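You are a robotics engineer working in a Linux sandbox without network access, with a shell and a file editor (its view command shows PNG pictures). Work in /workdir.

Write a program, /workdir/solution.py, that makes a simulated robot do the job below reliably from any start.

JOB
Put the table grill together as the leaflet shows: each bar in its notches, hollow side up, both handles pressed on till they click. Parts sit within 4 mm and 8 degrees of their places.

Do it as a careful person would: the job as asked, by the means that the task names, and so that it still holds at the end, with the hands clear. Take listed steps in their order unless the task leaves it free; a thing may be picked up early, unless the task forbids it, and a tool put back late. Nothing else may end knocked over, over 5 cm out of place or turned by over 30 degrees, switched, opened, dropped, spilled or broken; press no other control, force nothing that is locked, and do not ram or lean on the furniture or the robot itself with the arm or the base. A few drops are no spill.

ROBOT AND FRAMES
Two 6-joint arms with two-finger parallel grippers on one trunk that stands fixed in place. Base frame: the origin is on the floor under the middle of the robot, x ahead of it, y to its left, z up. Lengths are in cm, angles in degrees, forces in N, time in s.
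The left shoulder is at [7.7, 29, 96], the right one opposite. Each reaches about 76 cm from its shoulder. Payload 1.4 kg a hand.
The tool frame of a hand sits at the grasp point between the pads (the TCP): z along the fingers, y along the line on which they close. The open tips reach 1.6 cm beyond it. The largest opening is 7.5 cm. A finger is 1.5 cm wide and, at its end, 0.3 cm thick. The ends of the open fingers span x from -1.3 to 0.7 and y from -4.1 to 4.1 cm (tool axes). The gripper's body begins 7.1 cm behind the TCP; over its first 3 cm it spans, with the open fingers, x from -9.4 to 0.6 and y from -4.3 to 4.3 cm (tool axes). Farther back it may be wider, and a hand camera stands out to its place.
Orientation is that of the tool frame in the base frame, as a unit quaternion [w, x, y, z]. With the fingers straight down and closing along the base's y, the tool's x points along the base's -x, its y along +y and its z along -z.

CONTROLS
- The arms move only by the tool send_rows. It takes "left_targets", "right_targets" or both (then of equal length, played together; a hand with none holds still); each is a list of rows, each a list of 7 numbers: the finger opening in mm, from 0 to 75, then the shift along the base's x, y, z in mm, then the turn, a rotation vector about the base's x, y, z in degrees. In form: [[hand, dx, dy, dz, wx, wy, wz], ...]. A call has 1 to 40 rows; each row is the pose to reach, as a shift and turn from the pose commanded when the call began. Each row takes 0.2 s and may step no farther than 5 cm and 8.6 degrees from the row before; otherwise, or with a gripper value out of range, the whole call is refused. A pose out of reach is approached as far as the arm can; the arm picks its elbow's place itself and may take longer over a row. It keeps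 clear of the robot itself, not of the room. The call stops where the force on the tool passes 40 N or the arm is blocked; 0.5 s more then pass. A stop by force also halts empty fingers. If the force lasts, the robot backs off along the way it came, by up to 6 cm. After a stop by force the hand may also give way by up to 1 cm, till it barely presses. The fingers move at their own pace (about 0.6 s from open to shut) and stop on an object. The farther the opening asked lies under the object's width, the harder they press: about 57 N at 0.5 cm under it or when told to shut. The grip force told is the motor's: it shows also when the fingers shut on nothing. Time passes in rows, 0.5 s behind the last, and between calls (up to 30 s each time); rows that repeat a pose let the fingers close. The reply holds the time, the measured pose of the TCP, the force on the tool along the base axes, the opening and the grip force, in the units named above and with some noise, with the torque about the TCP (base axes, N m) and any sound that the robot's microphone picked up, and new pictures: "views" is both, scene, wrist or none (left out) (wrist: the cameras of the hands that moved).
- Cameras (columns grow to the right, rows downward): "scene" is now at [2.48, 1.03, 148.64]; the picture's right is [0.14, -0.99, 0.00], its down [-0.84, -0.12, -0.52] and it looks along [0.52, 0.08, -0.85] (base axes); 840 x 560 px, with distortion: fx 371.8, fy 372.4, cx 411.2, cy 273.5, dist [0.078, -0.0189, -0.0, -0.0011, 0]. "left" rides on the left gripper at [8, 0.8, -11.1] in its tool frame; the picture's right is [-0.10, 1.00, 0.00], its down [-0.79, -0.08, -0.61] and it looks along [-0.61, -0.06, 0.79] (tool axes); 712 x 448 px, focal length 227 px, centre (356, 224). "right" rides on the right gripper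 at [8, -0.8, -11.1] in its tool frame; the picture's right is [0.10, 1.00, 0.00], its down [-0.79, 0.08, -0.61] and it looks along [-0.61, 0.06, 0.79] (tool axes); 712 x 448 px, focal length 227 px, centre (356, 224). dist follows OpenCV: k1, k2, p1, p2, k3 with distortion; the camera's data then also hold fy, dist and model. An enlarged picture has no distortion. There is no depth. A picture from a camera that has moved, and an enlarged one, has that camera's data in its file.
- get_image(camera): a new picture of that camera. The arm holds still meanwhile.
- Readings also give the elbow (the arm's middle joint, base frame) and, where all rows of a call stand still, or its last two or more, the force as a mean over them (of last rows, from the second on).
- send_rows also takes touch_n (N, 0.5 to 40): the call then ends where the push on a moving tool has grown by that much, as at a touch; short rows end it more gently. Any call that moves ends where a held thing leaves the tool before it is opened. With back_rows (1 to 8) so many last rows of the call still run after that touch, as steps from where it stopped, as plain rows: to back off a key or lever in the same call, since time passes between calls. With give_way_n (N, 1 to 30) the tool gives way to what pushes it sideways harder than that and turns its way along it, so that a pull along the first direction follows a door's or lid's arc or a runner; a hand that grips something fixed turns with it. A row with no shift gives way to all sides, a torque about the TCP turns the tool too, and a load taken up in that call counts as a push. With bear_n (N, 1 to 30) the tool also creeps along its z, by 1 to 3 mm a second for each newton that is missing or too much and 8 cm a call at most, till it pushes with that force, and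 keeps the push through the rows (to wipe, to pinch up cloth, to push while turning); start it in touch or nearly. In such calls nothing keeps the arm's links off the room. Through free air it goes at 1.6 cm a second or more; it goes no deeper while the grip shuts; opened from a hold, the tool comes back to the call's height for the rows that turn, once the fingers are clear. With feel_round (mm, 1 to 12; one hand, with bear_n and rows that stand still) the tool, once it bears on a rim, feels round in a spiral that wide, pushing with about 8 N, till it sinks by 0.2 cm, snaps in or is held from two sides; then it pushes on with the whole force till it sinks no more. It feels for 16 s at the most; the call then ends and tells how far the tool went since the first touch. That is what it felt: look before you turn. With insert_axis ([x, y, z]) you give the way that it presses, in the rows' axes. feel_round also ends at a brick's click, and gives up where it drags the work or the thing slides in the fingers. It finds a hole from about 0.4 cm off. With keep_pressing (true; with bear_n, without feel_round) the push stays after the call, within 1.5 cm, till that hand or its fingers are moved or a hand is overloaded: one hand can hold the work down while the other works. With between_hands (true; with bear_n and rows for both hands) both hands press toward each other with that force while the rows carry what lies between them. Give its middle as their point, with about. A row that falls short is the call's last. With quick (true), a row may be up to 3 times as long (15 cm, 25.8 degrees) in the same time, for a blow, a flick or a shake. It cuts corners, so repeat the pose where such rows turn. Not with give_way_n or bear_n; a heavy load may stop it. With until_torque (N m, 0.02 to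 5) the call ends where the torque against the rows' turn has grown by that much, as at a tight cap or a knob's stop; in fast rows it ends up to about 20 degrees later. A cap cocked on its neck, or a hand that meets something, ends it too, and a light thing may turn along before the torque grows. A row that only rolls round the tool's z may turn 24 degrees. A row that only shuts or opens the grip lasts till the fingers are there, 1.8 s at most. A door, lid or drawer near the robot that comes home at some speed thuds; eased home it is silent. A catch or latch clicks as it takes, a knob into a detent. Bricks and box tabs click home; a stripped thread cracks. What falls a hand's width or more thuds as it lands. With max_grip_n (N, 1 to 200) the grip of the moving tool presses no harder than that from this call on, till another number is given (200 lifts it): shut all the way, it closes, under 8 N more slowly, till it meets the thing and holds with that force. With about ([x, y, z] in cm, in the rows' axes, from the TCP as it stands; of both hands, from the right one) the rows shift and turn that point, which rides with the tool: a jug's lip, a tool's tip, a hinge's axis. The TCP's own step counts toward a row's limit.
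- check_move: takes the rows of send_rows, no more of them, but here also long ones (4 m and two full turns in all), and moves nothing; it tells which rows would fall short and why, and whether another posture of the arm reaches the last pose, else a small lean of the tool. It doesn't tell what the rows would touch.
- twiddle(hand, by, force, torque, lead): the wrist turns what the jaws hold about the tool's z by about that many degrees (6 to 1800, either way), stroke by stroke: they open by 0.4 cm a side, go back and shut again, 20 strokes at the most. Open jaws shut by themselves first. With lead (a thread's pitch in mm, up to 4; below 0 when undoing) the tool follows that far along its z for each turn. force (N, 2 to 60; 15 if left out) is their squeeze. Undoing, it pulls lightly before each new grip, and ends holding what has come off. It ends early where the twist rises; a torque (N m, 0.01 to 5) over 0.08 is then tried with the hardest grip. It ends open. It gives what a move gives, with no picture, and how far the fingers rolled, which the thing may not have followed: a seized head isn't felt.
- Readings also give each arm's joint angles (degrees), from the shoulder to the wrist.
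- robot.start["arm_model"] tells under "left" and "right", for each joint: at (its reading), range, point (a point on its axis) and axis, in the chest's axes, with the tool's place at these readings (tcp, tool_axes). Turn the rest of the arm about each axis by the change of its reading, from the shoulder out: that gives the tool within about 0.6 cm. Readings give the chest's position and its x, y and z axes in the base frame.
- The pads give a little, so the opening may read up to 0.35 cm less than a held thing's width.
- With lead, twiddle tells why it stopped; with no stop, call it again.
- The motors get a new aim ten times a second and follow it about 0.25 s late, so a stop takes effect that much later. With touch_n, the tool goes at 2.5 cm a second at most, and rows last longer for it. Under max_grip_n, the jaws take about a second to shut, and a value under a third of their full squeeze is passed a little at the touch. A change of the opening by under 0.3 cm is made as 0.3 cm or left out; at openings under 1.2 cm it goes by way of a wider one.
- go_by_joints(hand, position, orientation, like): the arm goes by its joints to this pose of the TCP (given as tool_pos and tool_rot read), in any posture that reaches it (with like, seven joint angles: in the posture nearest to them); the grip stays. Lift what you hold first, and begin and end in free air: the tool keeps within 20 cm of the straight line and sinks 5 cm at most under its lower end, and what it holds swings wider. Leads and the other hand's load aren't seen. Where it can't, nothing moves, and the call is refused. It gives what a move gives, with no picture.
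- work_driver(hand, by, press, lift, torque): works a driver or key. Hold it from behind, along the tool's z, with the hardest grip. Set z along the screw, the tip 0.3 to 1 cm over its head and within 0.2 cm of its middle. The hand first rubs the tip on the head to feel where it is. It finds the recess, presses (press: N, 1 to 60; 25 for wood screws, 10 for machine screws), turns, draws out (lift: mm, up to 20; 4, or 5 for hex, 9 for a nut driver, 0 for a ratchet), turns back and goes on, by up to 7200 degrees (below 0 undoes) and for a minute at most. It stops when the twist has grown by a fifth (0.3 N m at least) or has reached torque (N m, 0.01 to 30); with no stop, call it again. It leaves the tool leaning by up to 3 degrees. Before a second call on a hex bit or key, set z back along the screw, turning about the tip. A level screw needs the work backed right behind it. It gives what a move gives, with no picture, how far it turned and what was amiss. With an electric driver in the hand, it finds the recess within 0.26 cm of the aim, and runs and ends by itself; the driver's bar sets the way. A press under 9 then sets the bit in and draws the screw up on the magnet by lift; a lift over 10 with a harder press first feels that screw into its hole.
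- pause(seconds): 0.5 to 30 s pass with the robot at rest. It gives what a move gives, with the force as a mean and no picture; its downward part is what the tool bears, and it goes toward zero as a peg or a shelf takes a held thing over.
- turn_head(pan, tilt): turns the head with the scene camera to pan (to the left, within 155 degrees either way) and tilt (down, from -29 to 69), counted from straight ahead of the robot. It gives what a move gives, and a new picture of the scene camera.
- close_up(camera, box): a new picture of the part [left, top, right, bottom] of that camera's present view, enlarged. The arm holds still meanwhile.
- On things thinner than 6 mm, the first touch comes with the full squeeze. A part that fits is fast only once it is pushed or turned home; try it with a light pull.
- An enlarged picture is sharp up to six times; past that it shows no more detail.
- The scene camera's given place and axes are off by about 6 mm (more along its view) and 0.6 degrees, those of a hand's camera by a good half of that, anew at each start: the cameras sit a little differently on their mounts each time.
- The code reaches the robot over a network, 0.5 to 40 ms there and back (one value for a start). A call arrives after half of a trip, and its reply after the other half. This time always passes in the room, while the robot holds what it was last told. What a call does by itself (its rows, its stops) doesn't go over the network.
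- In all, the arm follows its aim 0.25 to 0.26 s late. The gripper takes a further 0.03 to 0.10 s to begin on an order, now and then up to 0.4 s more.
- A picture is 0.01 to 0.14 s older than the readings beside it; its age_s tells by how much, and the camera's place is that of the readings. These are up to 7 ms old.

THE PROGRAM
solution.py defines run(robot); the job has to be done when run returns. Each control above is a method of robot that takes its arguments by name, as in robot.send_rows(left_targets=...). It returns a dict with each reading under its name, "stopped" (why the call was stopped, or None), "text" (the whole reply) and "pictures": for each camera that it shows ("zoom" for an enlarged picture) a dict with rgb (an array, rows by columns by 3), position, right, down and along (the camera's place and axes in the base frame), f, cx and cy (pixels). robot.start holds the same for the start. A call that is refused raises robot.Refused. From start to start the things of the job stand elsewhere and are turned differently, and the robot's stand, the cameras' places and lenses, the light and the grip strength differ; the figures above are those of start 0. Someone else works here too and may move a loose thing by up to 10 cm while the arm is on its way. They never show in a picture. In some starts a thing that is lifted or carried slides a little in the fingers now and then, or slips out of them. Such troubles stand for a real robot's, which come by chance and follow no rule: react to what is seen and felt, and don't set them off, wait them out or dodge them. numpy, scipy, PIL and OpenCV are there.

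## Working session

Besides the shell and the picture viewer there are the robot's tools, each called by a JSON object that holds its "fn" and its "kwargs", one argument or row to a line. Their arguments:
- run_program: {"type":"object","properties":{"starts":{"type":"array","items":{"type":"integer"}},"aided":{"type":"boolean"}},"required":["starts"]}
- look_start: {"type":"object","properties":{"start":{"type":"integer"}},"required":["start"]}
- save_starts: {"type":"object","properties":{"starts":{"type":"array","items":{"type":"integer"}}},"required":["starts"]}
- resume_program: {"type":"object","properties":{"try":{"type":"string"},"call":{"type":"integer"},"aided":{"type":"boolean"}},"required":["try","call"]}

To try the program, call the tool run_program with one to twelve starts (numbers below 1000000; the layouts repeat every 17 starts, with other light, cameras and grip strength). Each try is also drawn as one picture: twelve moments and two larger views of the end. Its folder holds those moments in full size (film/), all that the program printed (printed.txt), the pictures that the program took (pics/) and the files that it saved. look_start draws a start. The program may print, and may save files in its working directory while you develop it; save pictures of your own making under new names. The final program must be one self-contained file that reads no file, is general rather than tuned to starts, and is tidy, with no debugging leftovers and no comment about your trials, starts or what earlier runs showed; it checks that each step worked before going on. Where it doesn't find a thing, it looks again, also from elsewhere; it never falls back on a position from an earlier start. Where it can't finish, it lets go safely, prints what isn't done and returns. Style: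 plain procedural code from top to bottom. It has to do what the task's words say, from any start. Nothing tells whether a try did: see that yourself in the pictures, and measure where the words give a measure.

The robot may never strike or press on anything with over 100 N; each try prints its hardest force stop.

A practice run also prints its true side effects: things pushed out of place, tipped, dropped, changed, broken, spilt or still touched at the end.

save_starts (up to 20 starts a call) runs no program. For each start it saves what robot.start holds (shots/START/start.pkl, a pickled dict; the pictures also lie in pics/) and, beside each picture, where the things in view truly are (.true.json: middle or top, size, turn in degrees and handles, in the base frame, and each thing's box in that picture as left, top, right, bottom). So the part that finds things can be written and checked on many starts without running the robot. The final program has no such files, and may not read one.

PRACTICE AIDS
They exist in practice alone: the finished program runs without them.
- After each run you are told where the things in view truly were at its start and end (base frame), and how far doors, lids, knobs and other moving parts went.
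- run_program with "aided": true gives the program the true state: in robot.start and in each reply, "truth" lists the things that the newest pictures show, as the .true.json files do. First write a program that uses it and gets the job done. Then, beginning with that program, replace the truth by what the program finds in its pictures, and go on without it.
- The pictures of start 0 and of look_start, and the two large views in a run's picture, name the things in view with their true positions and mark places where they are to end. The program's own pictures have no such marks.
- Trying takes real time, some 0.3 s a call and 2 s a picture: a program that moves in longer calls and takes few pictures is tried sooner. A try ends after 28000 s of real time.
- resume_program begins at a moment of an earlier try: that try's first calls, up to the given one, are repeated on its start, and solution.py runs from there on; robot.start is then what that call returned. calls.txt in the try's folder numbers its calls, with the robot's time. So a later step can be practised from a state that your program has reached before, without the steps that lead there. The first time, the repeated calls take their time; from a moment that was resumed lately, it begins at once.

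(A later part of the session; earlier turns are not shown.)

```bash
cd /workdir; cat src/p6.py
```

```text
# ---------------------------------------------------------------- taking and placing

# How a part can sit off, and how it can slide, between flat pads; along and about the tool's axes.
IN_HAND, SLID = (.1, .04, .1, .4, 1, .4), (.4, .08, .4, 1, 5, 1)
FRONT_VIEW = tool((-12, 0, 14), 0, 30)  # the tool's pose in the grill's frame that shows both ends of the gutter
NUDGES = .22 * np.array([(0, 0, 0), (-1, 0, 0), (1, 0, 0), (0, 1, 0), (0, -1, 0)])


def raised(place, height):
    return moved(place, (0, 0, height))


def drawn_back(place, distance):
    """The tool pose, shifted level towards the side of its camera."""
    return moved(place, np.r_[distance * place[:2, 0] / norm(place[:2, 0]), 0])


def route(arm, goal, level, points):
    """A way up to this level, across and down to the goal: the least room on the way across, and the joint angles."""
    bodies = [(hand_shape(7.5), np.eye(4))] + ([(SHAPES[arm['load']['kind']], arm['hold'])] if arm['load'] else [])
    corners = np.vstack([apply(place, shape['corners']) for shape, place in bodies])
    up, down = (line(arm, end, raised(end, max(level - apply(end, corners)[:, 2].min(), 0)))
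                for end in (true_pose(arm), goal))
    across = sweep(up[-1], down[-1])
    poses = [true_pose(arm, joints) for joints in across]
    gaps = [gap_to(shape, step @ place, points) for step in poses for shape, place in bodies]
    gaps += [apply(step, corners)[:, 2].min() - TABLE - 1.5 for step in poses]
    return min(gaps), [*up[1:], *across, *down[-2::-1]]


def approach(robot, world, arm, goal):
    """Moves the tool to the goal: over everything if it is empty, and with a load as low as is safe."""
    points = columns(solid_points(world, arm['load']) + (0, 0, .8 + .2 * weight_of(arm)))
    top, routes = points[:, 2].max() + 2.5, []
    for level in np.arange(TABLE + 4.5 if arm['load'] else top, top + 7, 1.5):
        routes.append(route(arm, goal, level, points))
        if routes[-1][0] >= 2:
            break
    drive(robot, arm, max(routes, key=first)[1])


def park(robot, world, arm):
    rest = PARKED if world['has_head'] else STOWED
    if 'command' not in arm:
        go_by_joints(robot, arm, PARKED)
    if not arm['parked']:
        approach(robot, world, arm, true_pose(arm, rest))
    go_by_joints(robot, arm, rest)
    arm['parked'] = True


def anchor(world, view, screens):
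    """Shifts the whole survey to where a hand picture shows it, as a far camera can misplace it by centimetres."""
    grill, fits = world['things'][0]['pose'], []
    for start in box((-3, 0, 3), (-3, 0, 3), (0,)):
        bodies = [(shape, moved(place, start)) for shape, place in bodies_of(world['things'])]
        fits.append(fit(view, bodies, moved(grill, start), (1.5, 1.5, 1, 2, 2, 2), screens))
    seen, score = max(fits, key=second)
    if score < .5:
        raise Trouble('the hand camera does not show what the scene camera does')
    for item in [*world['things'], world['scene']]:
        item['pose'] = moved(item['pose'], (seen - grill)[:3, 3] * (1, 1, 0))
    world['anchored'] = True


def calibrate(robot, world, arm):
    """Finds the hand camera's place from the outline of the fingers, and the arm's from the table."""
    arm.update(opening=7.5, error=np.zeros(9), doubt=np.diag(MISREADING ** 2))
    grill = world['things'][0]['pose']
    approach(robot, world, arm, tool((44, grill[1, 3] / 2 + 12 * arm['side'], TABLE + 22), -10 * arm['side'], 15))
    view, place = make_view(robot.get_image(camera=arm['name'])['pictures'][arm['name']]), true_pose(arm)
    fingers = make_shape(finger_shapes(arm['gap']), .15)
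    body = make_shape([box((-9.4, 1), (-8, 8), (-10, -4.5))], 5)
    frame, score = fit(view, [(fingers, place)], view['pose'], (.3, .3, .3, .2, .2, .2), [(body, place)],
                       outline_only=True)
    arm['mount'] = inv(place) @ view['pose'] @ (inv(frame) @ view['pose'] if score > .5 else np.eye(4))
    view['pose'], screens = place @ arm['mount'], [(hand_shape(7.5, False), place)]
    if not world['anchored']:
        anchor(world, view, screens)
    locate(arm, view, screens, world['things'])
    arm['lost'] = False


def is_there(view, kind, place, screens):
    """Whether the picture shows the part at this place; a long one has to end where it should."""
    if kind in LONG and len(visible_edges(view, [(ends_of(kind), place)], screens)) >= 20:
        if match(view, ends_of(kind), place, screens) < .35:
            return False
    return match(view, SHAPES[kind], place, screens) > .5


def refit(view, kind, place, screens):
    """A part's pose near this place, and its score: as high and level as before, unless another fits much better."""
    tries = [(ON_TABLE, False, 0), (ON_TABLE, True, .01), ((.6, .6, .5, 4, 4, 4), True, .09)]
    fits = [(fit_part(view, kind, place, spread, screens, rough), cost) for spread, rough, cost in tries]
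    return max(fits, key=lambda item: likeness(view, kind, item[0][0], screens) - item[1])[0]


def is_seated(kind, place, goal, limit):
    """Whether a part is level and this near to the goal, with a little more leeway for the ends of a long one."""
    ends = box((-10, 10), (0,), (0,)) * (kind in LONG)
    return (norm(place[:3, 3] - goal[:3, 3]) < limit and place[2, 2] > np.cos(np.radians(3.5))
            and norm(apply(place, ends) - apply(goal, ends), axis=1).max() < limit + .2)


def look_at_part(robot, world, arm, thing):
    """Finds a resting part again with the hand camera, unless the grill hides it from there."""
    view, screens = hand_view(robot, arm)
    screens = locate(arm, view, screens, world['things']) + bodies_of(all_but(world['things'], thing))
    if share_seen(view, SHAPES[thing['kind']], thing['pose'], screens) < .3:
        return
    place = refit(view, thing['kind'], thing['pose'], screens)[0]
    if norm((place - thing['pose'])[:2, 3]) > 1 or not is_there(view, thing['kind'], place, screens):
        raise Trouble('the %s is no longer where it was' % thing['kind'])
    thing['pose'] = place


def look_at_load(robot, arm, landmarks):
    """Finds the hand among the landmarks, and whether the part has slid in it."""
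    shape, hold = SHAPES[arm['load']['kind']], arm['hold']
    view, screens = hand_view(robot, arm)
    *hand, _ = locate(arm, view, screens + [(shape, carried(arm))], landmarks)
    to_tool = arm['mount'] @ inv(view['pose'])
    view['pose'] = arm['mount']
    screens = [(other, to_tool @ place) for other, place in hand + bodies_of(landmarks)]
    if share_seen(view, shape, hold, screens) > .7:
        steady = fit(view, [(shape, hold)], np.eye(4), IN_HAND, screens, rough=False)
        slid = fit(view, [(shape, hold)], np.eye(4), SLID, screens)
        change, score = steady if steady[1] > slid[1] - .05 else slid
        rise = true_pose(arm)[2, :3] @ (change @ hold @ inv(arm['first_hold']))[:3, 3]
        if score > .5 and rise < .2:  # nothing slides upwards, so that would be a false match
            arm['hold'] = change @ hold


def come_near(robot, world, arm, thing, goal, opening):
    """Brings the empty hand over the goal, a little back so that its camera sees the part well."""
    arm['opening'] = opening
    approach(robot, world, arm, drawn_back(raised(goal, 5), 2))
    look_at_part(robot, world, arm, thing)


def line_up(robot, arm, gate, height, limit=1.8):
    """Corrects the load, or the empty tool, until it stands ready to sink through the gate."""
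    for _ in range(7):
        if settle(robot, arm, on_arc(arm, gate, height), limit, 1):
            break
    if misfit(arm, on_arc(arm, gate, height)) > 14:
        raise Trouble('the %s hand cannot be lined up' % arm['name'])


def pick(robot, world, thing, leg):
    arm, option = leg['arm'], leg['grasp']
    thing['pose'] = leg['take'] @ inv(option['pose'])
    come_near(robot, world, arm, thing, leg['take'], option['opening'])
    settle(robot, arm, raised(thing['pose'] @ option['pose'], 2.4), 6, 2)
    look_at_part(robot, world, arm, thing)
    goal = thing['pose'] @ option['pose']
    line_up(robot, arm, raised(goal, .7), 1.5, 3.5)
    sink(robot, arm, goal[2, 3] + .1)
    settle(robot, arm, goal, 6, 2)
    set_fingers(robot, arm, 0)
    if abs(arm['gap'] - option['width']) > .5 or arm['gap'] < SHUT:
        set_fingers(robot, arm, option['opening'])
        raise Trouble('the fingers missed the %s' % thing['kind'])
    offset = step_between(np.eye(4), inv(true_pose(arm)) @ goal) * (1, 0, 1, 0, 1, 0)
    hold = moved(np.eye(4), offset) @ inv(option['pose'])
    arm.update(load=thing, grasp=option, hold=hold, first_hold=hold, origin=thing['pose'], clicked=False)
    detour = way_out(world, arm)
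    if detour:
        drive(robot, arm, np.vstack([line(arm, *pair) for pair in zip([true_pose(arm), *detour], detour)]))
    settle(robot, arm, raised(carried(arm), 2.5), 10, 2)
    look_at_load(robot, arm, all_but(world['things'], thing))


def pull_nearer(robot, world, thing, way):
    """Sets the shut fingertips on a flat part and draws it towards the robot."""
    arm, planned = way['arm'], thing['pose']
    come_near(robot, world, arm, thing, way['path'][0], 0)
    shift = (thing['pose'] @ inv(planned) @ way['path'][0] - way['path'][0])[:3, 3]
    path = [moved(step, shift) for step in way['path']]
    settle(robot, arm, raised(path[0], 1 if thing['kind'] == 'grate' else 2.4), 5, 3)
    glide(robot, arm, joints_for(arm, path[0])[0], free=False)
    pull = (path[-1] - path[0])[:3, 3] * (1, 1, 0)
    joints = joints_for(arm, path)[0]
    joints = [joints[0]] * 3 + [row for pair in zip(joints, joints[1:]) for row in np.linspace(*pair, 4)[1:]]
    forces = [4 * np.clip((index - 2) / 3, 0, 1) * pull / norm(pull) - (0, 0, min(index + 2, 4))
              for index in range(len(joints))]
    send(robot, arm, [command_for(arm, row) + give(arm, row, force) for row, force in zip(joints, forces)])
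    send(robot, arm, [command_for(arm, arm['joints'])] * 2)
    settle(robot, arm, raised(true_pose(arm), 3), rounds=1)


def release(robot, arm, distance):
    """Opens the fingers and draws them off, as steeply as their pads allow."""
    let_go(arm)
    set_fingers(robot, arm, arm['grasp']['release'])
    closing = true_pose(arm)[:3, 1]
    way = (0, 0, 1) - closing[2] * closing
    settle(robot, arm, moved(true_pose(arm), distance * way / norm(way)), rounds=1)


def lay_down(robot, world, arm, goal):
    """Lays the held part on the table or on the grill's rim."""
    approach(robot, world, arm, raised(goal, 2.5) @ inv(arm['hold']))
    arm['load']['pose'] = goal
    settle(robot, arm, raised(goal, .7), 6, 3)
    sink(robot, arm, goal[2, 3] - .3)
    push_down(robot, arm, 1)
    release(robot, arm, 3)


def lower(robot, arm, goal, nudge, landmarks):
    """Lets the load down through its gates, nudged aside at the upper ones; tells whether it got to the bottom."""
    kind = arm['load']['kind']
    levels = [max(narrow - .7, height) for (_, narrow), (height, _) in zip(GATES[kind], GATES[kind][1:])] + [-.15]
    for index, ((height, narrow), level) in enumerate(zip(GATES[kind], levels)):
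        gate = moved(raised(goal, narrow), nudge * (narrow > 0))
        line_up(robot, arm, gate, height - narrow)
        if index == 0:
            look_at_load(robot, arm, landmarks)
            line_up(robot, arm, gate, height - narrow)
        sink(robot, arm, goal[2, 3] + level)
        if carried(arm)[2, 3] > goal[2, 3] + narrow + .8:
            return False
    push_down(robot, arm, 1.5)
    return carried(arm)[2, 3] - goal[2, 3] < {'handle': 1.2, 'grate': .8, 'cup': .5}.get(kind, .68)


def press_home(robot, arm):
    """Pushes the held part down, harder each time, until it clicks."""
    for force in (23, 28, 33):
        try:
            push_down(robot, arm, force)
        except Trouble as trouble:
            print(trouble)
        if arm['clicked'] or not arm['load']:
            return


def sits_well(robot, world, arm, thing, goal):
    """Whether the hand camera shows the part level and in the middle of its slot; notes where it is."""
    kind, landmarks = thing['kind'], assembly(world)
    if kind == 'bar':
        settle(robot, arm, drawn_back(true_pose(arm), 3), rounds=1)
    if kind == 'gutter':
        approach(robot, world, arm, landmarks[0]['pose'] @ FRONT_VIEW)
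    view, screens = hand_view(robot, arm)
    screens = locate(arm, view, screens + [(SHAPES[kind], goal)], landmarks)[:-1] + bodies_of(landmarks)
    place, score = refit(view, kind, goal, screens)
    sight, drop = (place - view['pose'])[:3, 3], (goal - place)[2, 3]
    if kind in FLAT and abs(drop) < .35:  # bright steel on black looks a little nearer than it is
        place = moved(place, sight * drop / sight[2])
    thing['pose'] = place
    return score > .45 and is_seated(kind, place, goal, .38)


def put_in(robot, world, arm, goal):
    """Seats the held part at the goal and lets go; tells whether it then sits as it should."""
    thing, landmarks = arm['load'], assembly(world)
    kind = thing['kind']
    approach(robot, world, arm, moved(goal, landmarks[0]['pose'][:3, :3] @ WAITS[kind]) @ inv(arm['hold']))
    thing['pose'] = goal
    look_at_load(robot, arm, landmarks)
    if kind in ('cup', 'gutter', 'pan'):
        settle(robot, arm, raised(goal, WAITS[kind][2]), 8, 2)
    if not any(lower(robot, arm, goal, nudge, landmarks) for nudge in NUDGES):
        raise Trouble('the %s does not go down into its place' % kind)
    if kind == 'handle':
        press_home(robot, arm)
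    if arm['load']:
        release(robot, arm, WAITS[kind][2] + 1)
    return arm['clicked'] if kind == 'handle' else sits_well(robot, world, arm, thing, goal)


# ---------------------------------------------------------------- the job

def clear_hands(robot, world):
    """Lays down what a hand still holds, and takes both arms out of the way."""
    for arm in world['arms']:
        if arm['load']:
            lay_down(robot, world, arm, spot_for_load(world, arm))
        park(robot, world, arm)


def still_sits(view, thing, screens):
    """Whether the picture clearly shows a part right where it was put."""
    kind, place = thing['kind'], thing['pose']
    found = fit_part(view, kind, place, (.2, .2, .06, .3, .3, 1), screens, rough=False)[0]
    return likeness(view, kind, found, screens) > .64


def survey(robot, world, pan):
    """Finds everything anew, and checks that the parts on top of the grill still sit in their slots."""
    view, grill = scene_view(robot, world, pan)
    layers = colour_layers(view)
    shift = grill @ inv(world['things'][0]['pose'])
    things = [thing for thing in world['things'] if thing['kind'] == 'grill' or not on_table(thing)]
    for thing in things:
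        thing['pose'] = shift @ thing['pose']
    for thing in things[1:]:
        screens = bodies_of(all_but(things, thing))
        if lies_loose(thing) or not (thing['kind'] in FLAT or still_sits(view, thing, screens)):
            place, score = refit(view, thing['kind'], thing['pose'], screens)
            if score < .5:
                things = all_but(things, thing)
            elif lies_loose(thing) or not is_seated(thing['kind'], place, grill @ SLOTS[thing['slot']][1], .55):
                thing.update(pose=place, slot=None)
    for fallen in (False, True):
        find_on_table(view, layers, things, fallen)
    world.update(things=things, obstacles=obstacle_points(view, layers, things),
                 table=cv2.erode(layers['table'], np.ones((21, 21), np.uint8)))


def inspect(robot, world, thing):
    """Finds how a part lies on the table, in a strongly enlarged picture; tells whether it is there at all."""
    kind, screens = thing['kind'], bodies_of(all_but(world['things'], thing))
    span = (-SHAPES[kind]['radius'] - 4, SHAPES[kind]['radius'] + 4)
    view = make_view(enlarged(robot, world['scene'], thing['pose'][:3, 3] + box(span, span, (0,))))
    view['pose'] = world['scene']['pose']
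    thing['pose'] = best_lie(view, kind, thing['pose'], screens)
    return likeness(view, kind, thing['pose'], screens) > (.42 if kind in ROUND else .5)


def move(robot, world, thing, leg, slot):
    """Takes a part to a stopover or into the slot."""
    arm, goal = leg['arm'], leg['leave'] @ inv(leg['grasp']['pose'])
    pick(robot, world, thing, leg)
    if leg['stopover']:
        lay_down(robot, world, arm, goal)
    elif put_in(robot, world, arm, goal):
        thing['slot'] = slot
    else:
        raise Trouble('the %s does not sit as it should' % thing['kind'])


def advance(robot, world, slot):
    """Makes the next move that brings a part nearer to this slot."""
    kind, goal = SLOTS[slot][0], world['things'][0]['pose'] @ SLOTS[slot][1]
    loose = sorted((thing for thing in world['things'] if thing['kind'] == kind and lies_loose(thing)),
                   key=lambda thing: (-max(points_of(thing)[:, 2].max(), TABLE + 3.2), thing['pose'][1, 3]))
    legs = []
    for thing in loose:
        if not on_table(thing) or inspect(robot, world, thing):
            legs.append((plan_move(world, thing, None if must_be_tipped(thing) else goal), thing))
            if legs[-1][0]['cost'] < 12:
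                break
    if not legs:
        raise Trouble('no %s is to be seen' % kind)
    leg, thing = min(legs, key=lambda item: item[0]['cost'])
    way = plan_access(world, thing) if leg['cost'] >= 12 else None
    if way and way['blockers']:
        room = np.vstack([apply(place, shape['points']) for shape, place in way['room']])
        legs = [(plan_move(world, other, None, room[room[:, 2] < TABLE + 6]), other) for other in way['blockers']]
        leg, thing = min(legs + [(leg, thing)], key=lambda item: item[0]['cost'])
    if way and way['path'] and thing['kind'] == kind:
        pull_nearer(robot, world, thing, way)
    elif np.isfinite(leg['cost']):
        move(robot, world, thing, leg, slot)
    else:
        raise Trouble('there is no way to take the %s' % kind)


def open_slots(world):
    filled = [thing['slot'] for thing in world['things']]
    return [slot for slot in range(len(SLOTS)) if slot not in filled]


def run(robot):
    has_head = 'head pan, tilt' in robot.start
    world = {'arms': [new_arm('left', 1), new_arm('right', -1)], 'things': [new_thing('grill', flat(58, 0, TABLE))],
             'obstacles': NO_POINTS, 'scene': make_view(robot.start['pictures']['scene']),
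             'has_head': has_head, 'anchored': has_head}
    tries, failures = np.zeros(len(SLOTS)), 0
    while failures < 9:
        try:
            clear_hands(robot, world)
            survey(robot, world, (0, 10, -10)[failures % 3])
            if not open_slots(world) or tries.max() >= 10 or failures >= 7:
                break
            lost = [arm for arm in world['arms'] if arm['lost']]
            for arm in lost:
                calibrate(robot, world, arm)
                park(robot, world, arm)
            if not lost:
                tries[open_slots(world)[0]] += 1
                advance(robot, world, open_slots(world)[0])
                failures = 0
        except (Trouble, robot.Refused) as trouble:
            print(trouble)
            failures += 1
    for slot in open_slots(world):
        print('not done: the %s of step %d is not in its place' % (SLOTS[slot][0], slot + 1))
```

```bash
cd /workdir; cat src/p1.py src/p2.py
```

```text
"""Assembles the table grill: ash pan, coal grate, grease cup, gutter, six bars, two handles.

The scene camera finds the parts. The hand cameras match edge models of them to
guide each grasp and each placing. Lengths are in cm, angles in degrees, and a
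pose is a 4 x 4 matrix in the base frame.
"""
import functools
import itertools
import operator

import cv2
import numpy as np
from numpy.linalg import inv, norm
from scipy.spatial import ConvexHull
from scipy.spatial.transform import Rotation

TABLE = 74.0
RANDOM = np.random.default_rng(0)
first, second = operator.itemgetter(0), operator.itemgetter(1)


class Trouble(Exception):
    """A step did not go as planned."""


# ---------------------------------------------------------------- poses

def pose(place=(0, 0, 0), turn=(0, 0, 0)):
    matrix = np.eye(4)
    matrix[:3, :3] = Rotation.from_rotvec(np.radians(turn)).as_matrix()
    matrix[:3, 3] = place
    return matrix


def flat(x, y, z, yaw=0.0):
    return pose((x, y, z), (0, 0, yaw))


def yaw_of(matrix):
    return np.degrees(np.arctan2(matrix[1, 0], matrix[0, 0]))


def moved(matrix, step):
    """The pose shifted by step[:3] and turned about its own origin by step[3:]."""
    result = pose(turn=step[3:] if len(step) > 3 else (0, 0, 0)) @ matrix
    result[:3, 3] = matrix[:3, 3] + step[:3]
    return result


def step_between(start, end):
    turn = Rotation.from_matrix(end[:3, :3] @ start[:3, :3].T).as_rotvec()
    return np.r_[end[:3, 3] - start[:3, 3], np.degrees(turn)]


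def apply(matrix, points):
    return points @ matrix[:3, :3].T + matrix[:3, 3]


# ---------------------------------------------------------------- shapes, as lists of convex solids

def box(xs, ys, zs):
    return np.array(list(itertools.product(xs, ys, zs)), float)


def prism(xs, outline):
    return np.array([(x, y, z) for x in xs for y, z in outline], float)


def rod(x, y, profile, sides=24):
    angles = np.arange(sides) * 2 * np.pi / sides
    return np.array([(x + r * np.cos(a), y + r * np.sin(a), z) for r, z in profile for a in angles])


def ring(x, y, radii, zs, sides=24, arc=(0, 360)):
    """Pieces of a round wall; each overlaps the next, so that the outside counts as smooth."""
    angles = np.radians(arc[0] + np.arange(sides + 2) * (arc[1] - arc[0]) / sides)
    return [np.array([(x + r * np.cos(a), y + r * np.sin(a), z)
                      for r, count in zip(radii, (2, 3)) for z in zs for a in angles[i:i + count]])
            for i in range(sides)]


def tray(half_x, half_y, height, wall, corner):
    x, y = half_x - corner, half_y - corner
    solids = [box((-x, x), (-half_y, half_y), (0, .2)), box((-half_x, half_x), (-y, y), (0, .2))]
    for k in (1, -1):
        solids += [box((k * (half_x - wall), k * half_x), (-y, y), (0, height)),
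                   box((-x, x), (k * (half_y - wall), k * half_y), (0, height))]
    for i, (cx, cy) in enumerate([(x, y), (-x, y), (-x, -y), (x, -y)]):
        solids += ring(cx, cy, (corner - wall, corner), (0, height), 4, (90 * i, 90 * i + 90))
    return solids


NOTCHES = (np.arange(6) - 2.5) * 3.6
RIM = 10.5


def grill_shape():
    """The origin is on the table under the middle of the body; the cup holder points to -x."""
    solids = [box((-7.9, 7.9), (-11.2, 11.2), (3.5, 3.9)), box((-12.8, -7.9), (-2.6, 2.6), (2.6, 3.0)),
              box((-7.95, -7.8), (3.4, 9.03), (4.5, 5.9))] + ring(-10.3, 0, (2.2, 2.38), (3.0, 3.7))
    for k in (1, -1):
        wall = (k * 7.52, k * 7.9)
        solids += [box((-7.9, 7.9), (k * 10.82, k * 11.2), (3.5, RIM)),
                   box(wall, (-11.2, 11.2), (3.5, 9.42)),
                   box((-7.52, 7.52), (k * 9.0, k * 10.82), (3.9, 6.3)),
                   box((k * 6.05, k * 7.4), (-4.9, 4.9), (3.9, 4.7)),
                   box((-1.7, 1.7), (k * 11.2, k * 16), (7.0, 7.4)),
                   rod(0, k * 14.33, [(.4, 7.4), (.4, 9.2), (.25, 9.4)], 16),
                   box((-11.1, -7.9), (k * 9.02, k * 11.1), (6.8, 7.12)),
                   box((-11.1, -10.83), (k * 9.02, k * 11.1), (6.8, 7.94)),
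                   box((-11.1, -7.9), (k * 10.78, k * 11.1), (6.8, 7.94))]
        solids += [prism(wall, [(y, 9.42), (y + 1.08, RIM), (y + 2.52, RIM), (y + 3.6, 9.42)])
                   for y in NOTCHES[:-1]]
        for j in (1, -1):
            solids += [prism(wall, [(j * 9, 9.42), (j * 10.08, RIM), (j * 11.2, RIM), (j * 11.2, 9.42)]),
                       rod(j * 6.2, k * 9.5, [(.8, 0), (.8, .4)], 16),
                       box((j * 5.6, j * 6.8), (k * 8.9, k * 10.1), (.4, 3.5))]
    return solids


def grate_shape():
    return ([box((k * 6.1, k * 7.1), (-10.4, 10.4), (0, .33)) for k in (1, -1)]
            + [box((-6.1, 6.1), (y - .4, y + .4), (0, .33)) for y in range(-10, 11, 2)]
            + [box((-.41, .41), (-2.38, 2.38), (.33, 2.3))])


def bar_shape():
    solids = []
    for k in (1, -1):
        solids += [prism((-9.5, 9.5), [(k * .82, 2.12), (k * 1.025, 2.12), (k * 1.025, 1.31), (k * .82, 1.45)]),
                   prism((-9.5, 9.5), [(k * 1.025, 1.31), (k * .82, 1.45), (0, .7), (0, .34)])]
        solids += [prism((j * 6.95, j * 7.26), [(0, 0), (k * 1.025, 0), (k * 1.025, 1.31), (0, .34)]) for j in (1, -1)]
    return solids


def finger_shapes(opening):
    """Both fingers in the tool frame."""
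    tip = [(x, y, z) for x, z in ((.62, 1.42), (-.67, 1.59), (-1.15, .6)) for y in (0, .2)]
    middle = box((.62, -3.07), (0, .84), (-1.7,))
    root = box((.62, -5.6), (0, 2.48), (-5.4,))
    return [(solid + (0, opening / 2 + .06, 0)) * (1, k, 1)
            for k in (1, -1) for solid in (np.vstack([tip, middle]), np.vstack([middle, root]))]


def depth(shape, points):
    """How far each point lies outside the shape; negative inside."""
    planes = shape['planes']
    return np.maximum.reduceat(points @ planes[:, :3].T + planes[:, 3], shape['starts'], 1).min(1)


def make_shape(solids, spacing=.5):
    """Bounding planes of the solids, and short pieces of those edges that show from outside."""
    planes, starts, rows = [], [], []
    for corners in solids:
        hull = ConvexHull(corners)
        faces = hull.equations
        starts.append(len(planes))
        planes += list(faces[np.unique(faces.round(4), axis=0, return_index=True)[1]])
        for face, (triangle, neighbours) in enumerate(zip(hull.simplices, hull.neighbors)):
            for k, other in enumerate(neighbours):
                if other > face and faces[face, :3] @ faces[other, :3] < .9999:
                    a, b = corners[np.delete(triangle, k)]
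                    count = max(1, round(norm(b - a) / spacing))
                    rows += [np.r_[a + (b - a) * (i + .5) / count, (b - a) / count, faces[face, :3], faces[other, :3]]
                             for i in range(count)]
    rows = np.array(sorted(rows, key=lambda row: -row[6:9] @ row[9:]))
    rows = rows[np.unique(rows[:, :3].round(2), axis=0, return_index=True)[1]]
    shape = {'solids': solids, 'corners': np.vstack(solids), 'planes': np.array(planes), 'starts': np.array(starts)}
    points, along, normal, normal2 = np.split(rows, 4, axis=1)
    across = np.cross(along, normal) / norm(along, axis=1)[:, None]
    filled = sum(depth(shape, points + .03 * (np.cos(a) * normal + np.sin(a) * across)) < 1e-6
                 for a in (np.arange(24) + .5) * np.pi / 12)
    smooth = (normal * normal2).sum(1) > .9
    keep = np.where(smooth, filled <= 12, (abs(filled - 12) > 1) & (filled < 24))
    shape.update(points=points[keep], along=along[keep], normal=normal[keep], normal2=normal2[keep],
                 smooth=smooth[keep], radius=norm(points, axis=1).max(),
                 middle=np.array([0, 0, points[:, 2].min() + points[:, 2].max()]) / 2)
    return shape


# A handle has its origin at its middle and its bore towards -z; all others at their underside.
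SHAPES = {
    'grill': make_shape(grill_shape()),
    'pan': make_shape(tray(5.75, 8.7, 1.8, .14, .65) + [box((-.27, .27), (-2.5, 2.5), (.2, 2.15))]),
    'grate': make_shape(grate_shape()),
    'cup': make_shape(ring(0, 0, (1.8, 1.97), (.5, 3.5)) + [rod(0, 0, [(1.83, 0), (1.97, .5), (1.97, .52)])], .3),
    'gutter': make_shape(tray(10.5, 1.2, 1.6, .11, .3), .4),
    'bar': make_shape(bar_shape(), .4),
    'handle': make_shape([rod(0, 0, [(1.4, -2.3), (1.4, -.2)]), rod(0, 0, [(.5, -2.35), (.5, -2.2)], 12),
                          rod(0, 0, [(1.4, -.2), (1.49, 1.3), (1.3, 2.02), (.01, 2.3)])], .25),
}
MAST = make_shape([box((-5, 4), (-10.5, 10.5), (148, 156.5)), rod(-4.3, 0, [(3.6, 96), (3.6, 154)], 8)], 20)
COUNTS = {'grill': 1, 'pan': 1, 'grate': 1, 'cup': 1, 'gutter': 1, 'bar': 6, 'handle': 2}
WEIGHTS = {'pan': 2.1, 'grate': 5.0, 'cup': .4, 'gutter': .5, 'bar': 1.2, 'handle': .2}  # in N
ROUND, LONG, FLAT = ('cup', 'handle'), ('gutter', 'bar'), ('pan', 'grate')

# How a part can lie on the table, as its roll about x; the usual lie comes first.
ROLLS = {'grill': (0,), 'pan': (0,), 'grate': (0,), 'cup': (0, 90, -90, 180), 'gutter': (0, 90, -90, 180),
         'bar': (0, 90, -90, 180), 'handle': (88.5, -88.5, 0)}


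def ends_of(kind):
    """The shape of a long part with only the edges at its two ends."""
    shape = SHAPES[kind]
    keep = abs(shape['points']).max(1) > shape['points'].max() - .15
    return {**shape, **{key: shape[key][keep] for key in ('points', 'along', 'normal', 'normal2', 'smooth')}}


@functools.lru_cache
def rolled(kind, roll):
    """The pose of a rolled part with its middle over the origin and its lowest point at that level."""
    turn, shape = pose(turn=(roll, 0, 0)), SHAPES[kind]
    return moved(turn, (0, -apply(turn, shape['middle'])[1], -apply(turn, shape['corners'])[:, 2].min()))


def resting(kind, x, y, yaw, roll=None):
    """The pose of a part that lies on the table."""
    return flat(x, y, TABLE, yaw) @ rolled(kind, ROLLS[kind][0] if roll is None else roll)


# ---------------------------------------------------------------- matching edge models to pictures

def make_view(picture, screens=()):
    """The camera's data, the log picture, maps of edge strength, and the parts of the robot that are in the way."""
    camera = pose(picture['position'])
    axes = np.column_stack([picture['right'], picture['down'], picture['along']])
    camera[:3, :3] = Rotation.from_matrix(axes).as_matrix()
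    image = cv2.GaussianBlur(np.log(np.float32(picture['rgb']) + 20), (0, 0), .8)
    noise = 3 * np.median(norm(image[::3, 1:] - image[::3, :-1], axis=2))
    return {'pose': camera, 'image': image, 'noise': noise, 'f': picture['f'],
            'centre': np.array([picture['cx'], picture['cy']]) - .5, 'distortion': picture.get('dist', (0, 0))[:2],
            'size': np.array(image.shape[1::-1]), 'edges': {}, 'screens': screens}


def edge_maps(view, blur):
    if not view['edges']:
        dx, dy = (cv2.Sobel(view['image'], -1, k, 1 - k) / 8 for k in (1, 0))
        xx, yy, xy = (dx * dx).sum(2), (dy * dy).sum(2), (dx * dy).sum(2)
        angle = np.arctan2(2 * xy, xx - yy)
        strength = (xx + yy) / (xx + yy + view['noise'] ** 2 + .03 ** 2)
        view['edges'][0] = [strength * np.exp(4 * np.cos(angle - np.float32(k * np.pi / 4)) - 4)
                            for k in range(8)]
    if blur not in view['edges']:
        view['edges'][blur] = np.sqrt([cv2.GaussianBlur(m, (0, 0), blur) for m in view['edges'][0]])
    return view['edges'][blur]


def project(view, points):
    local = apply(inv(view['pose']), points)
    return view['centre'] + view['f'] * local[..., :2] / np.maximum(local[..., 2:], .5)


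def hidden(shape, place, eye, points):
    """Which points the shape at this place hides from the eye."""
    eye, points = apply(inv(place), eye), apply(inv(place), points)
    rays = points - eye
    nearest = np.clip(-(rays @ eye) / (rays * rays).sum(1), 0, 1)
    near = norm(eye + nearest[:, None] * rays, axis=1) < shape['radius']
    planes = shape['planes']
    slope = rays[near] @ planes[:, :3].T
    with np.errstate(all='ignore'):
        crossing = -(planes[:, :3] @ eye + planes[:, 3] + .03) / slope
    enter = np.maximum.reduceat(np.where(slope < 0, crossing, -np.inf), shape['starts'], 1)
    leave = np.minimum.reduceat(np.where(slope > 0, crossing, np.inf), shape['starts'], 1)
    near[near] = (np.maximum(enter, 0) < np.minimum(leave, 1)).any(1)
    return near


def visible_edges(view, bodies, screens=(), outline_only=False):
    """Points, three pixels apart, and directions of the edges seen on bodies, given as (shape, pose)."""
    eye, found = view['pose'][:3, 3], []
    for shape, place in bodies:
        sight = apply(inv(place), eye) - shape['points']
        outline = ((sight * shape['normal']).sum(1) > 0) != ((sight * shape['normal2']).sum(1) > 0)
        keep = outline if outline_only else outline | ~shape['smooth']
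        found.append(np.hstack([apply(place, shape['points'][keep]), shape['along'][keep] @ place[:3, :3].T]))
    edges = np.vstack(found)
    edges = edges[(edges[:, :3] - eye) @ view['pose'][:3, 2] > 2]
    ends = np.r_[0, np.cumsum(norm(project(view, edges[:, :3] + edges[:, 3:] / 2)
                                   - project(view, edges[:, :3] - edges[:, 3:] / 2), axis=1))]
    piece, part = np.divmod(np.interp(np.arange(0, ends[-1], 3), ends, np.arange(len(ends))), 1)
    edges = edges[piece.astype(int)]
    edges[:, :3] += (part[:, None] - .5) * edges[:, 3:]
    pixels = project(view, edges[:, :3])
    edges = edges[((pixels > 3) & (pixels < view['size'] - 4)).all(1)]
    for shape, place in [*view['screens'], *screens, *bodies]:
        edges = edges[~hidden(shape, place, eye, edges[:, :3])]
    return edges


def share_seen(view, shape, place, screens):
    """How much of a shape is in view, of all that the first screen alone would leave."""
    seen, whole = (len(visible_edges(view, [(shape, place)], these)) for these in (screens, screens[:1]))
    return seen / max(whole, 1)


def linearise(view, edges, frame):
    """Pixels and normals of edges given in a frame, and how the pixels follow a step of that frame."""
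    points = apply(frame, edges[:, :3])
    pixels = project(view, points)
    tangent = project(view, points + .01 * edges[:, 3:] @ frame[:3, :3].T) - pixels
    normal = tangent[:, ::-1] * (1, -1) / (norm(tangent, axis=1)[:, None] + 1e-9)
    shift = np.stack([project(view, points + .01 * axis) - pixels for axis in np.eye(3)], 2) / .01
    spin = np.radians(np.cross((points - frame[:3, 3])[:, None], shift))
    return pixels, normal, np.concatenate([shift, spin], 2)


def edge_peaks(view, pixels, normal, reach):
    """Offsets and weights of the picture's edges along each normal."""
    offsets = np.arange(-reach - 1, reach + 1.01, .5)
    line = pixels[:, None] + offsets[:, None] * normal[:, None]
    profile = 0
    for side in (-1.5, 0, 1.5):
        at = np.float32(line + side * normal[:, None, ::-1] * (1, -1))
        profile += cv2.remap(view['image'], at, None, cv2.INTER_CUBIC, borderMode=cv2.BORDER_REPLICATE) / 3
    slope = norm(profile[:, 2:] - profile[:, :-2], axis=2)
    before, middle, after = slope[:, :-2], slope[:, 1:-1], slope[:, 2:]
    peak = (middle > before) & (middle >= after) & (middle > view['noise'])
    offsets = offsets[2:-2] + .25 * (before - after) / np.minimum(before - 2 * middle + after, -1e-9)
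    return np.where(peak, offsets, 0), np.where(peak, middle ** 2 / (middle ** 2 + .01), 0)


def search(view, edges, frame, spread):
    """A rough match by a narrowing random search; spread holds the likely error of each coordinate."""
    edges = edges[RANDOM.permutation(len(edges))[:250]]
    pixels, normal, slopes = linearise(view, edges, frame)
    direction = np.round(np.arctan2(normal[:, 1], normal[:, 0]) * 8 / np.pi).astype(int) % 8
    slopes = np.float32(slopes * spread).transpose(1, 2, 0)
    scale = np.sqrt((slopes ** 2).mean((0, 2)))
    tries = RANDOM.normal(size=(2500, 6)).astype(np.float32)
    for blur in (6, 6, 3, 3, 1.5, 1.5):
        u, v = (np.clip(pixels[:, k] + tries @ slopes[k] + .5, 0, view['size'][k] - 1).astype(int) for k in (0, 1))
        score = edge_maps(view, blur)[direction, v, u].mean(1) - .002 * (tries ** 2).sum(1)
        best = tries[np.argsort(-score)[:60]]
        jitter = RANDOM.normal(size=(900, 6)) * np.minimum(.7 * blur / (scale + 1e-9), .5)
        tries = np.float32(np.vstack([best, np.repeat(best, 15, 0) + jitter]))
    return moved(frame, best[0] * spread)


def refine(view, edges, frame, prior, spread, widths):
    """Gauss-Newton match with soft choice among edges; gives the frame and the share that matched."""
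    for width in widths:
        pixels, normal, slopes = linearise(view, edges, frame)
        slopes = (slopes * normal[:, :, None]).sum(1) * spread
        offsets, strengths = edge_peaks(view, pixels, normal, int(3 * width + 1))
        start, step = step_between(prior, frame) / spread, np.zeros(6)
        for _ in range(4):
            weights = strengths * np.exp(-.5 * ((offsets - (slopes @ step)[:, None]) / width) ** 2)
            total = weights.sum(1)
            wanted = (weights * offsets).sum(1) / (total + 1e-9)
            weighted = slopes.T * total / (total + .15)
            step = np.linalg.solve(weighted @ slopes + 2 * np.eye(6), weighted @ wanted - 2 * start)
        frame = moved(frame, step * spread)
    return frame, np.mean(total / (total + .15))


def fit(view, bodies, frame, spread, screens=(), rough=True, outline_only=False):
    """Moves the bodies as one, with the frame, to where the picture shows them.

    Gives the frame's new pose and the share of the edges that matched."""
    spread, prior, score = np.array(spread, float) + 1e-4, frame, 0.0
    for stage in range(0 if rough else 1, 3):
        change = frame @ inv(prior)
        edges = visible_edges(view, [(shape, change @ place) for shape, place in bodies], screens, outline_only)
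        if len(edges) < 20:
            return prior, 0.0
        edges = np.hstack([apply(inv(frame), edges[:, :3]), edges[:, 3:] @ frame[:3, :3]])
        if stage == 0:
            frame = search(view, edges, frame, spread)
        else:
            frame, score = refine(view, edges, frame, prior, spread, (2.5, 1.8) if stage == 1 else (1.2, .9, .8))
    return frame, score


def fit_part(view, kind, place, spread, screens, rough=True):
    return fit(view, [(SHAPES[kind], place)], place, spread, screens, rough)


def match(view, shape, place, screens):
    """The share of a shape's edges that the picture shows right at this place."""
    return fit(view, [(shape, place)], place, np.zeros(6), screens, rough=False)[1]


def drain_hole(view, place, screens):
    """From 1 if the gutter's drain hole shows where it should to -1 if it doesn't; 0 if it would be hidden."""
    eye, mouths = view['pose'][:3, 3], apply(place, box((0,), (0,), (-.05, .25)))
    if any(hidden(shape, other, eye, mouths).all() for shape, other in [(SHAPES['gutter'], place), *screens]):
        return 0
    spots = box(np.linspace(-.2, .2, 9), (0,), (.1,))[:, None] + box((0, .55, -.55), (0,), (0,))
    colours = cv2.remap(view['image'], np.float32(project(view, apply(place, spots))), None, cv2.INTER_LINEAR)
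    return np.clip((norm(colours[:, 1:] - colours[:, :1], axis=2).min(1).max() - .14) / .05, -1, 1)


def likeness(view, kind, place, screens):
    """How well the picture shows the part at this place; a long one's ends count for half."""
    shapes = [SHAPES[kind]]
    if kind in LONG and len(visible_edges(view, [(ends_of(kind), place)], screens)) >= 20:
        shapes.append(ends_of(kind))
    return np.mean([match(view, shape, place, screens) for shape in shapes])


def evidence(view, kind, place, screens):
    """How much of the picture's detail speaks for the part at this place."""
    share = likeness(view, kind, place, screens) + (.12 * drain_hole(view, place, screens) if kind == 'gutter' else 0)
    return (share - .5) * len(visible_edges(view, [(SHAPES[kind], place)], screens))
```

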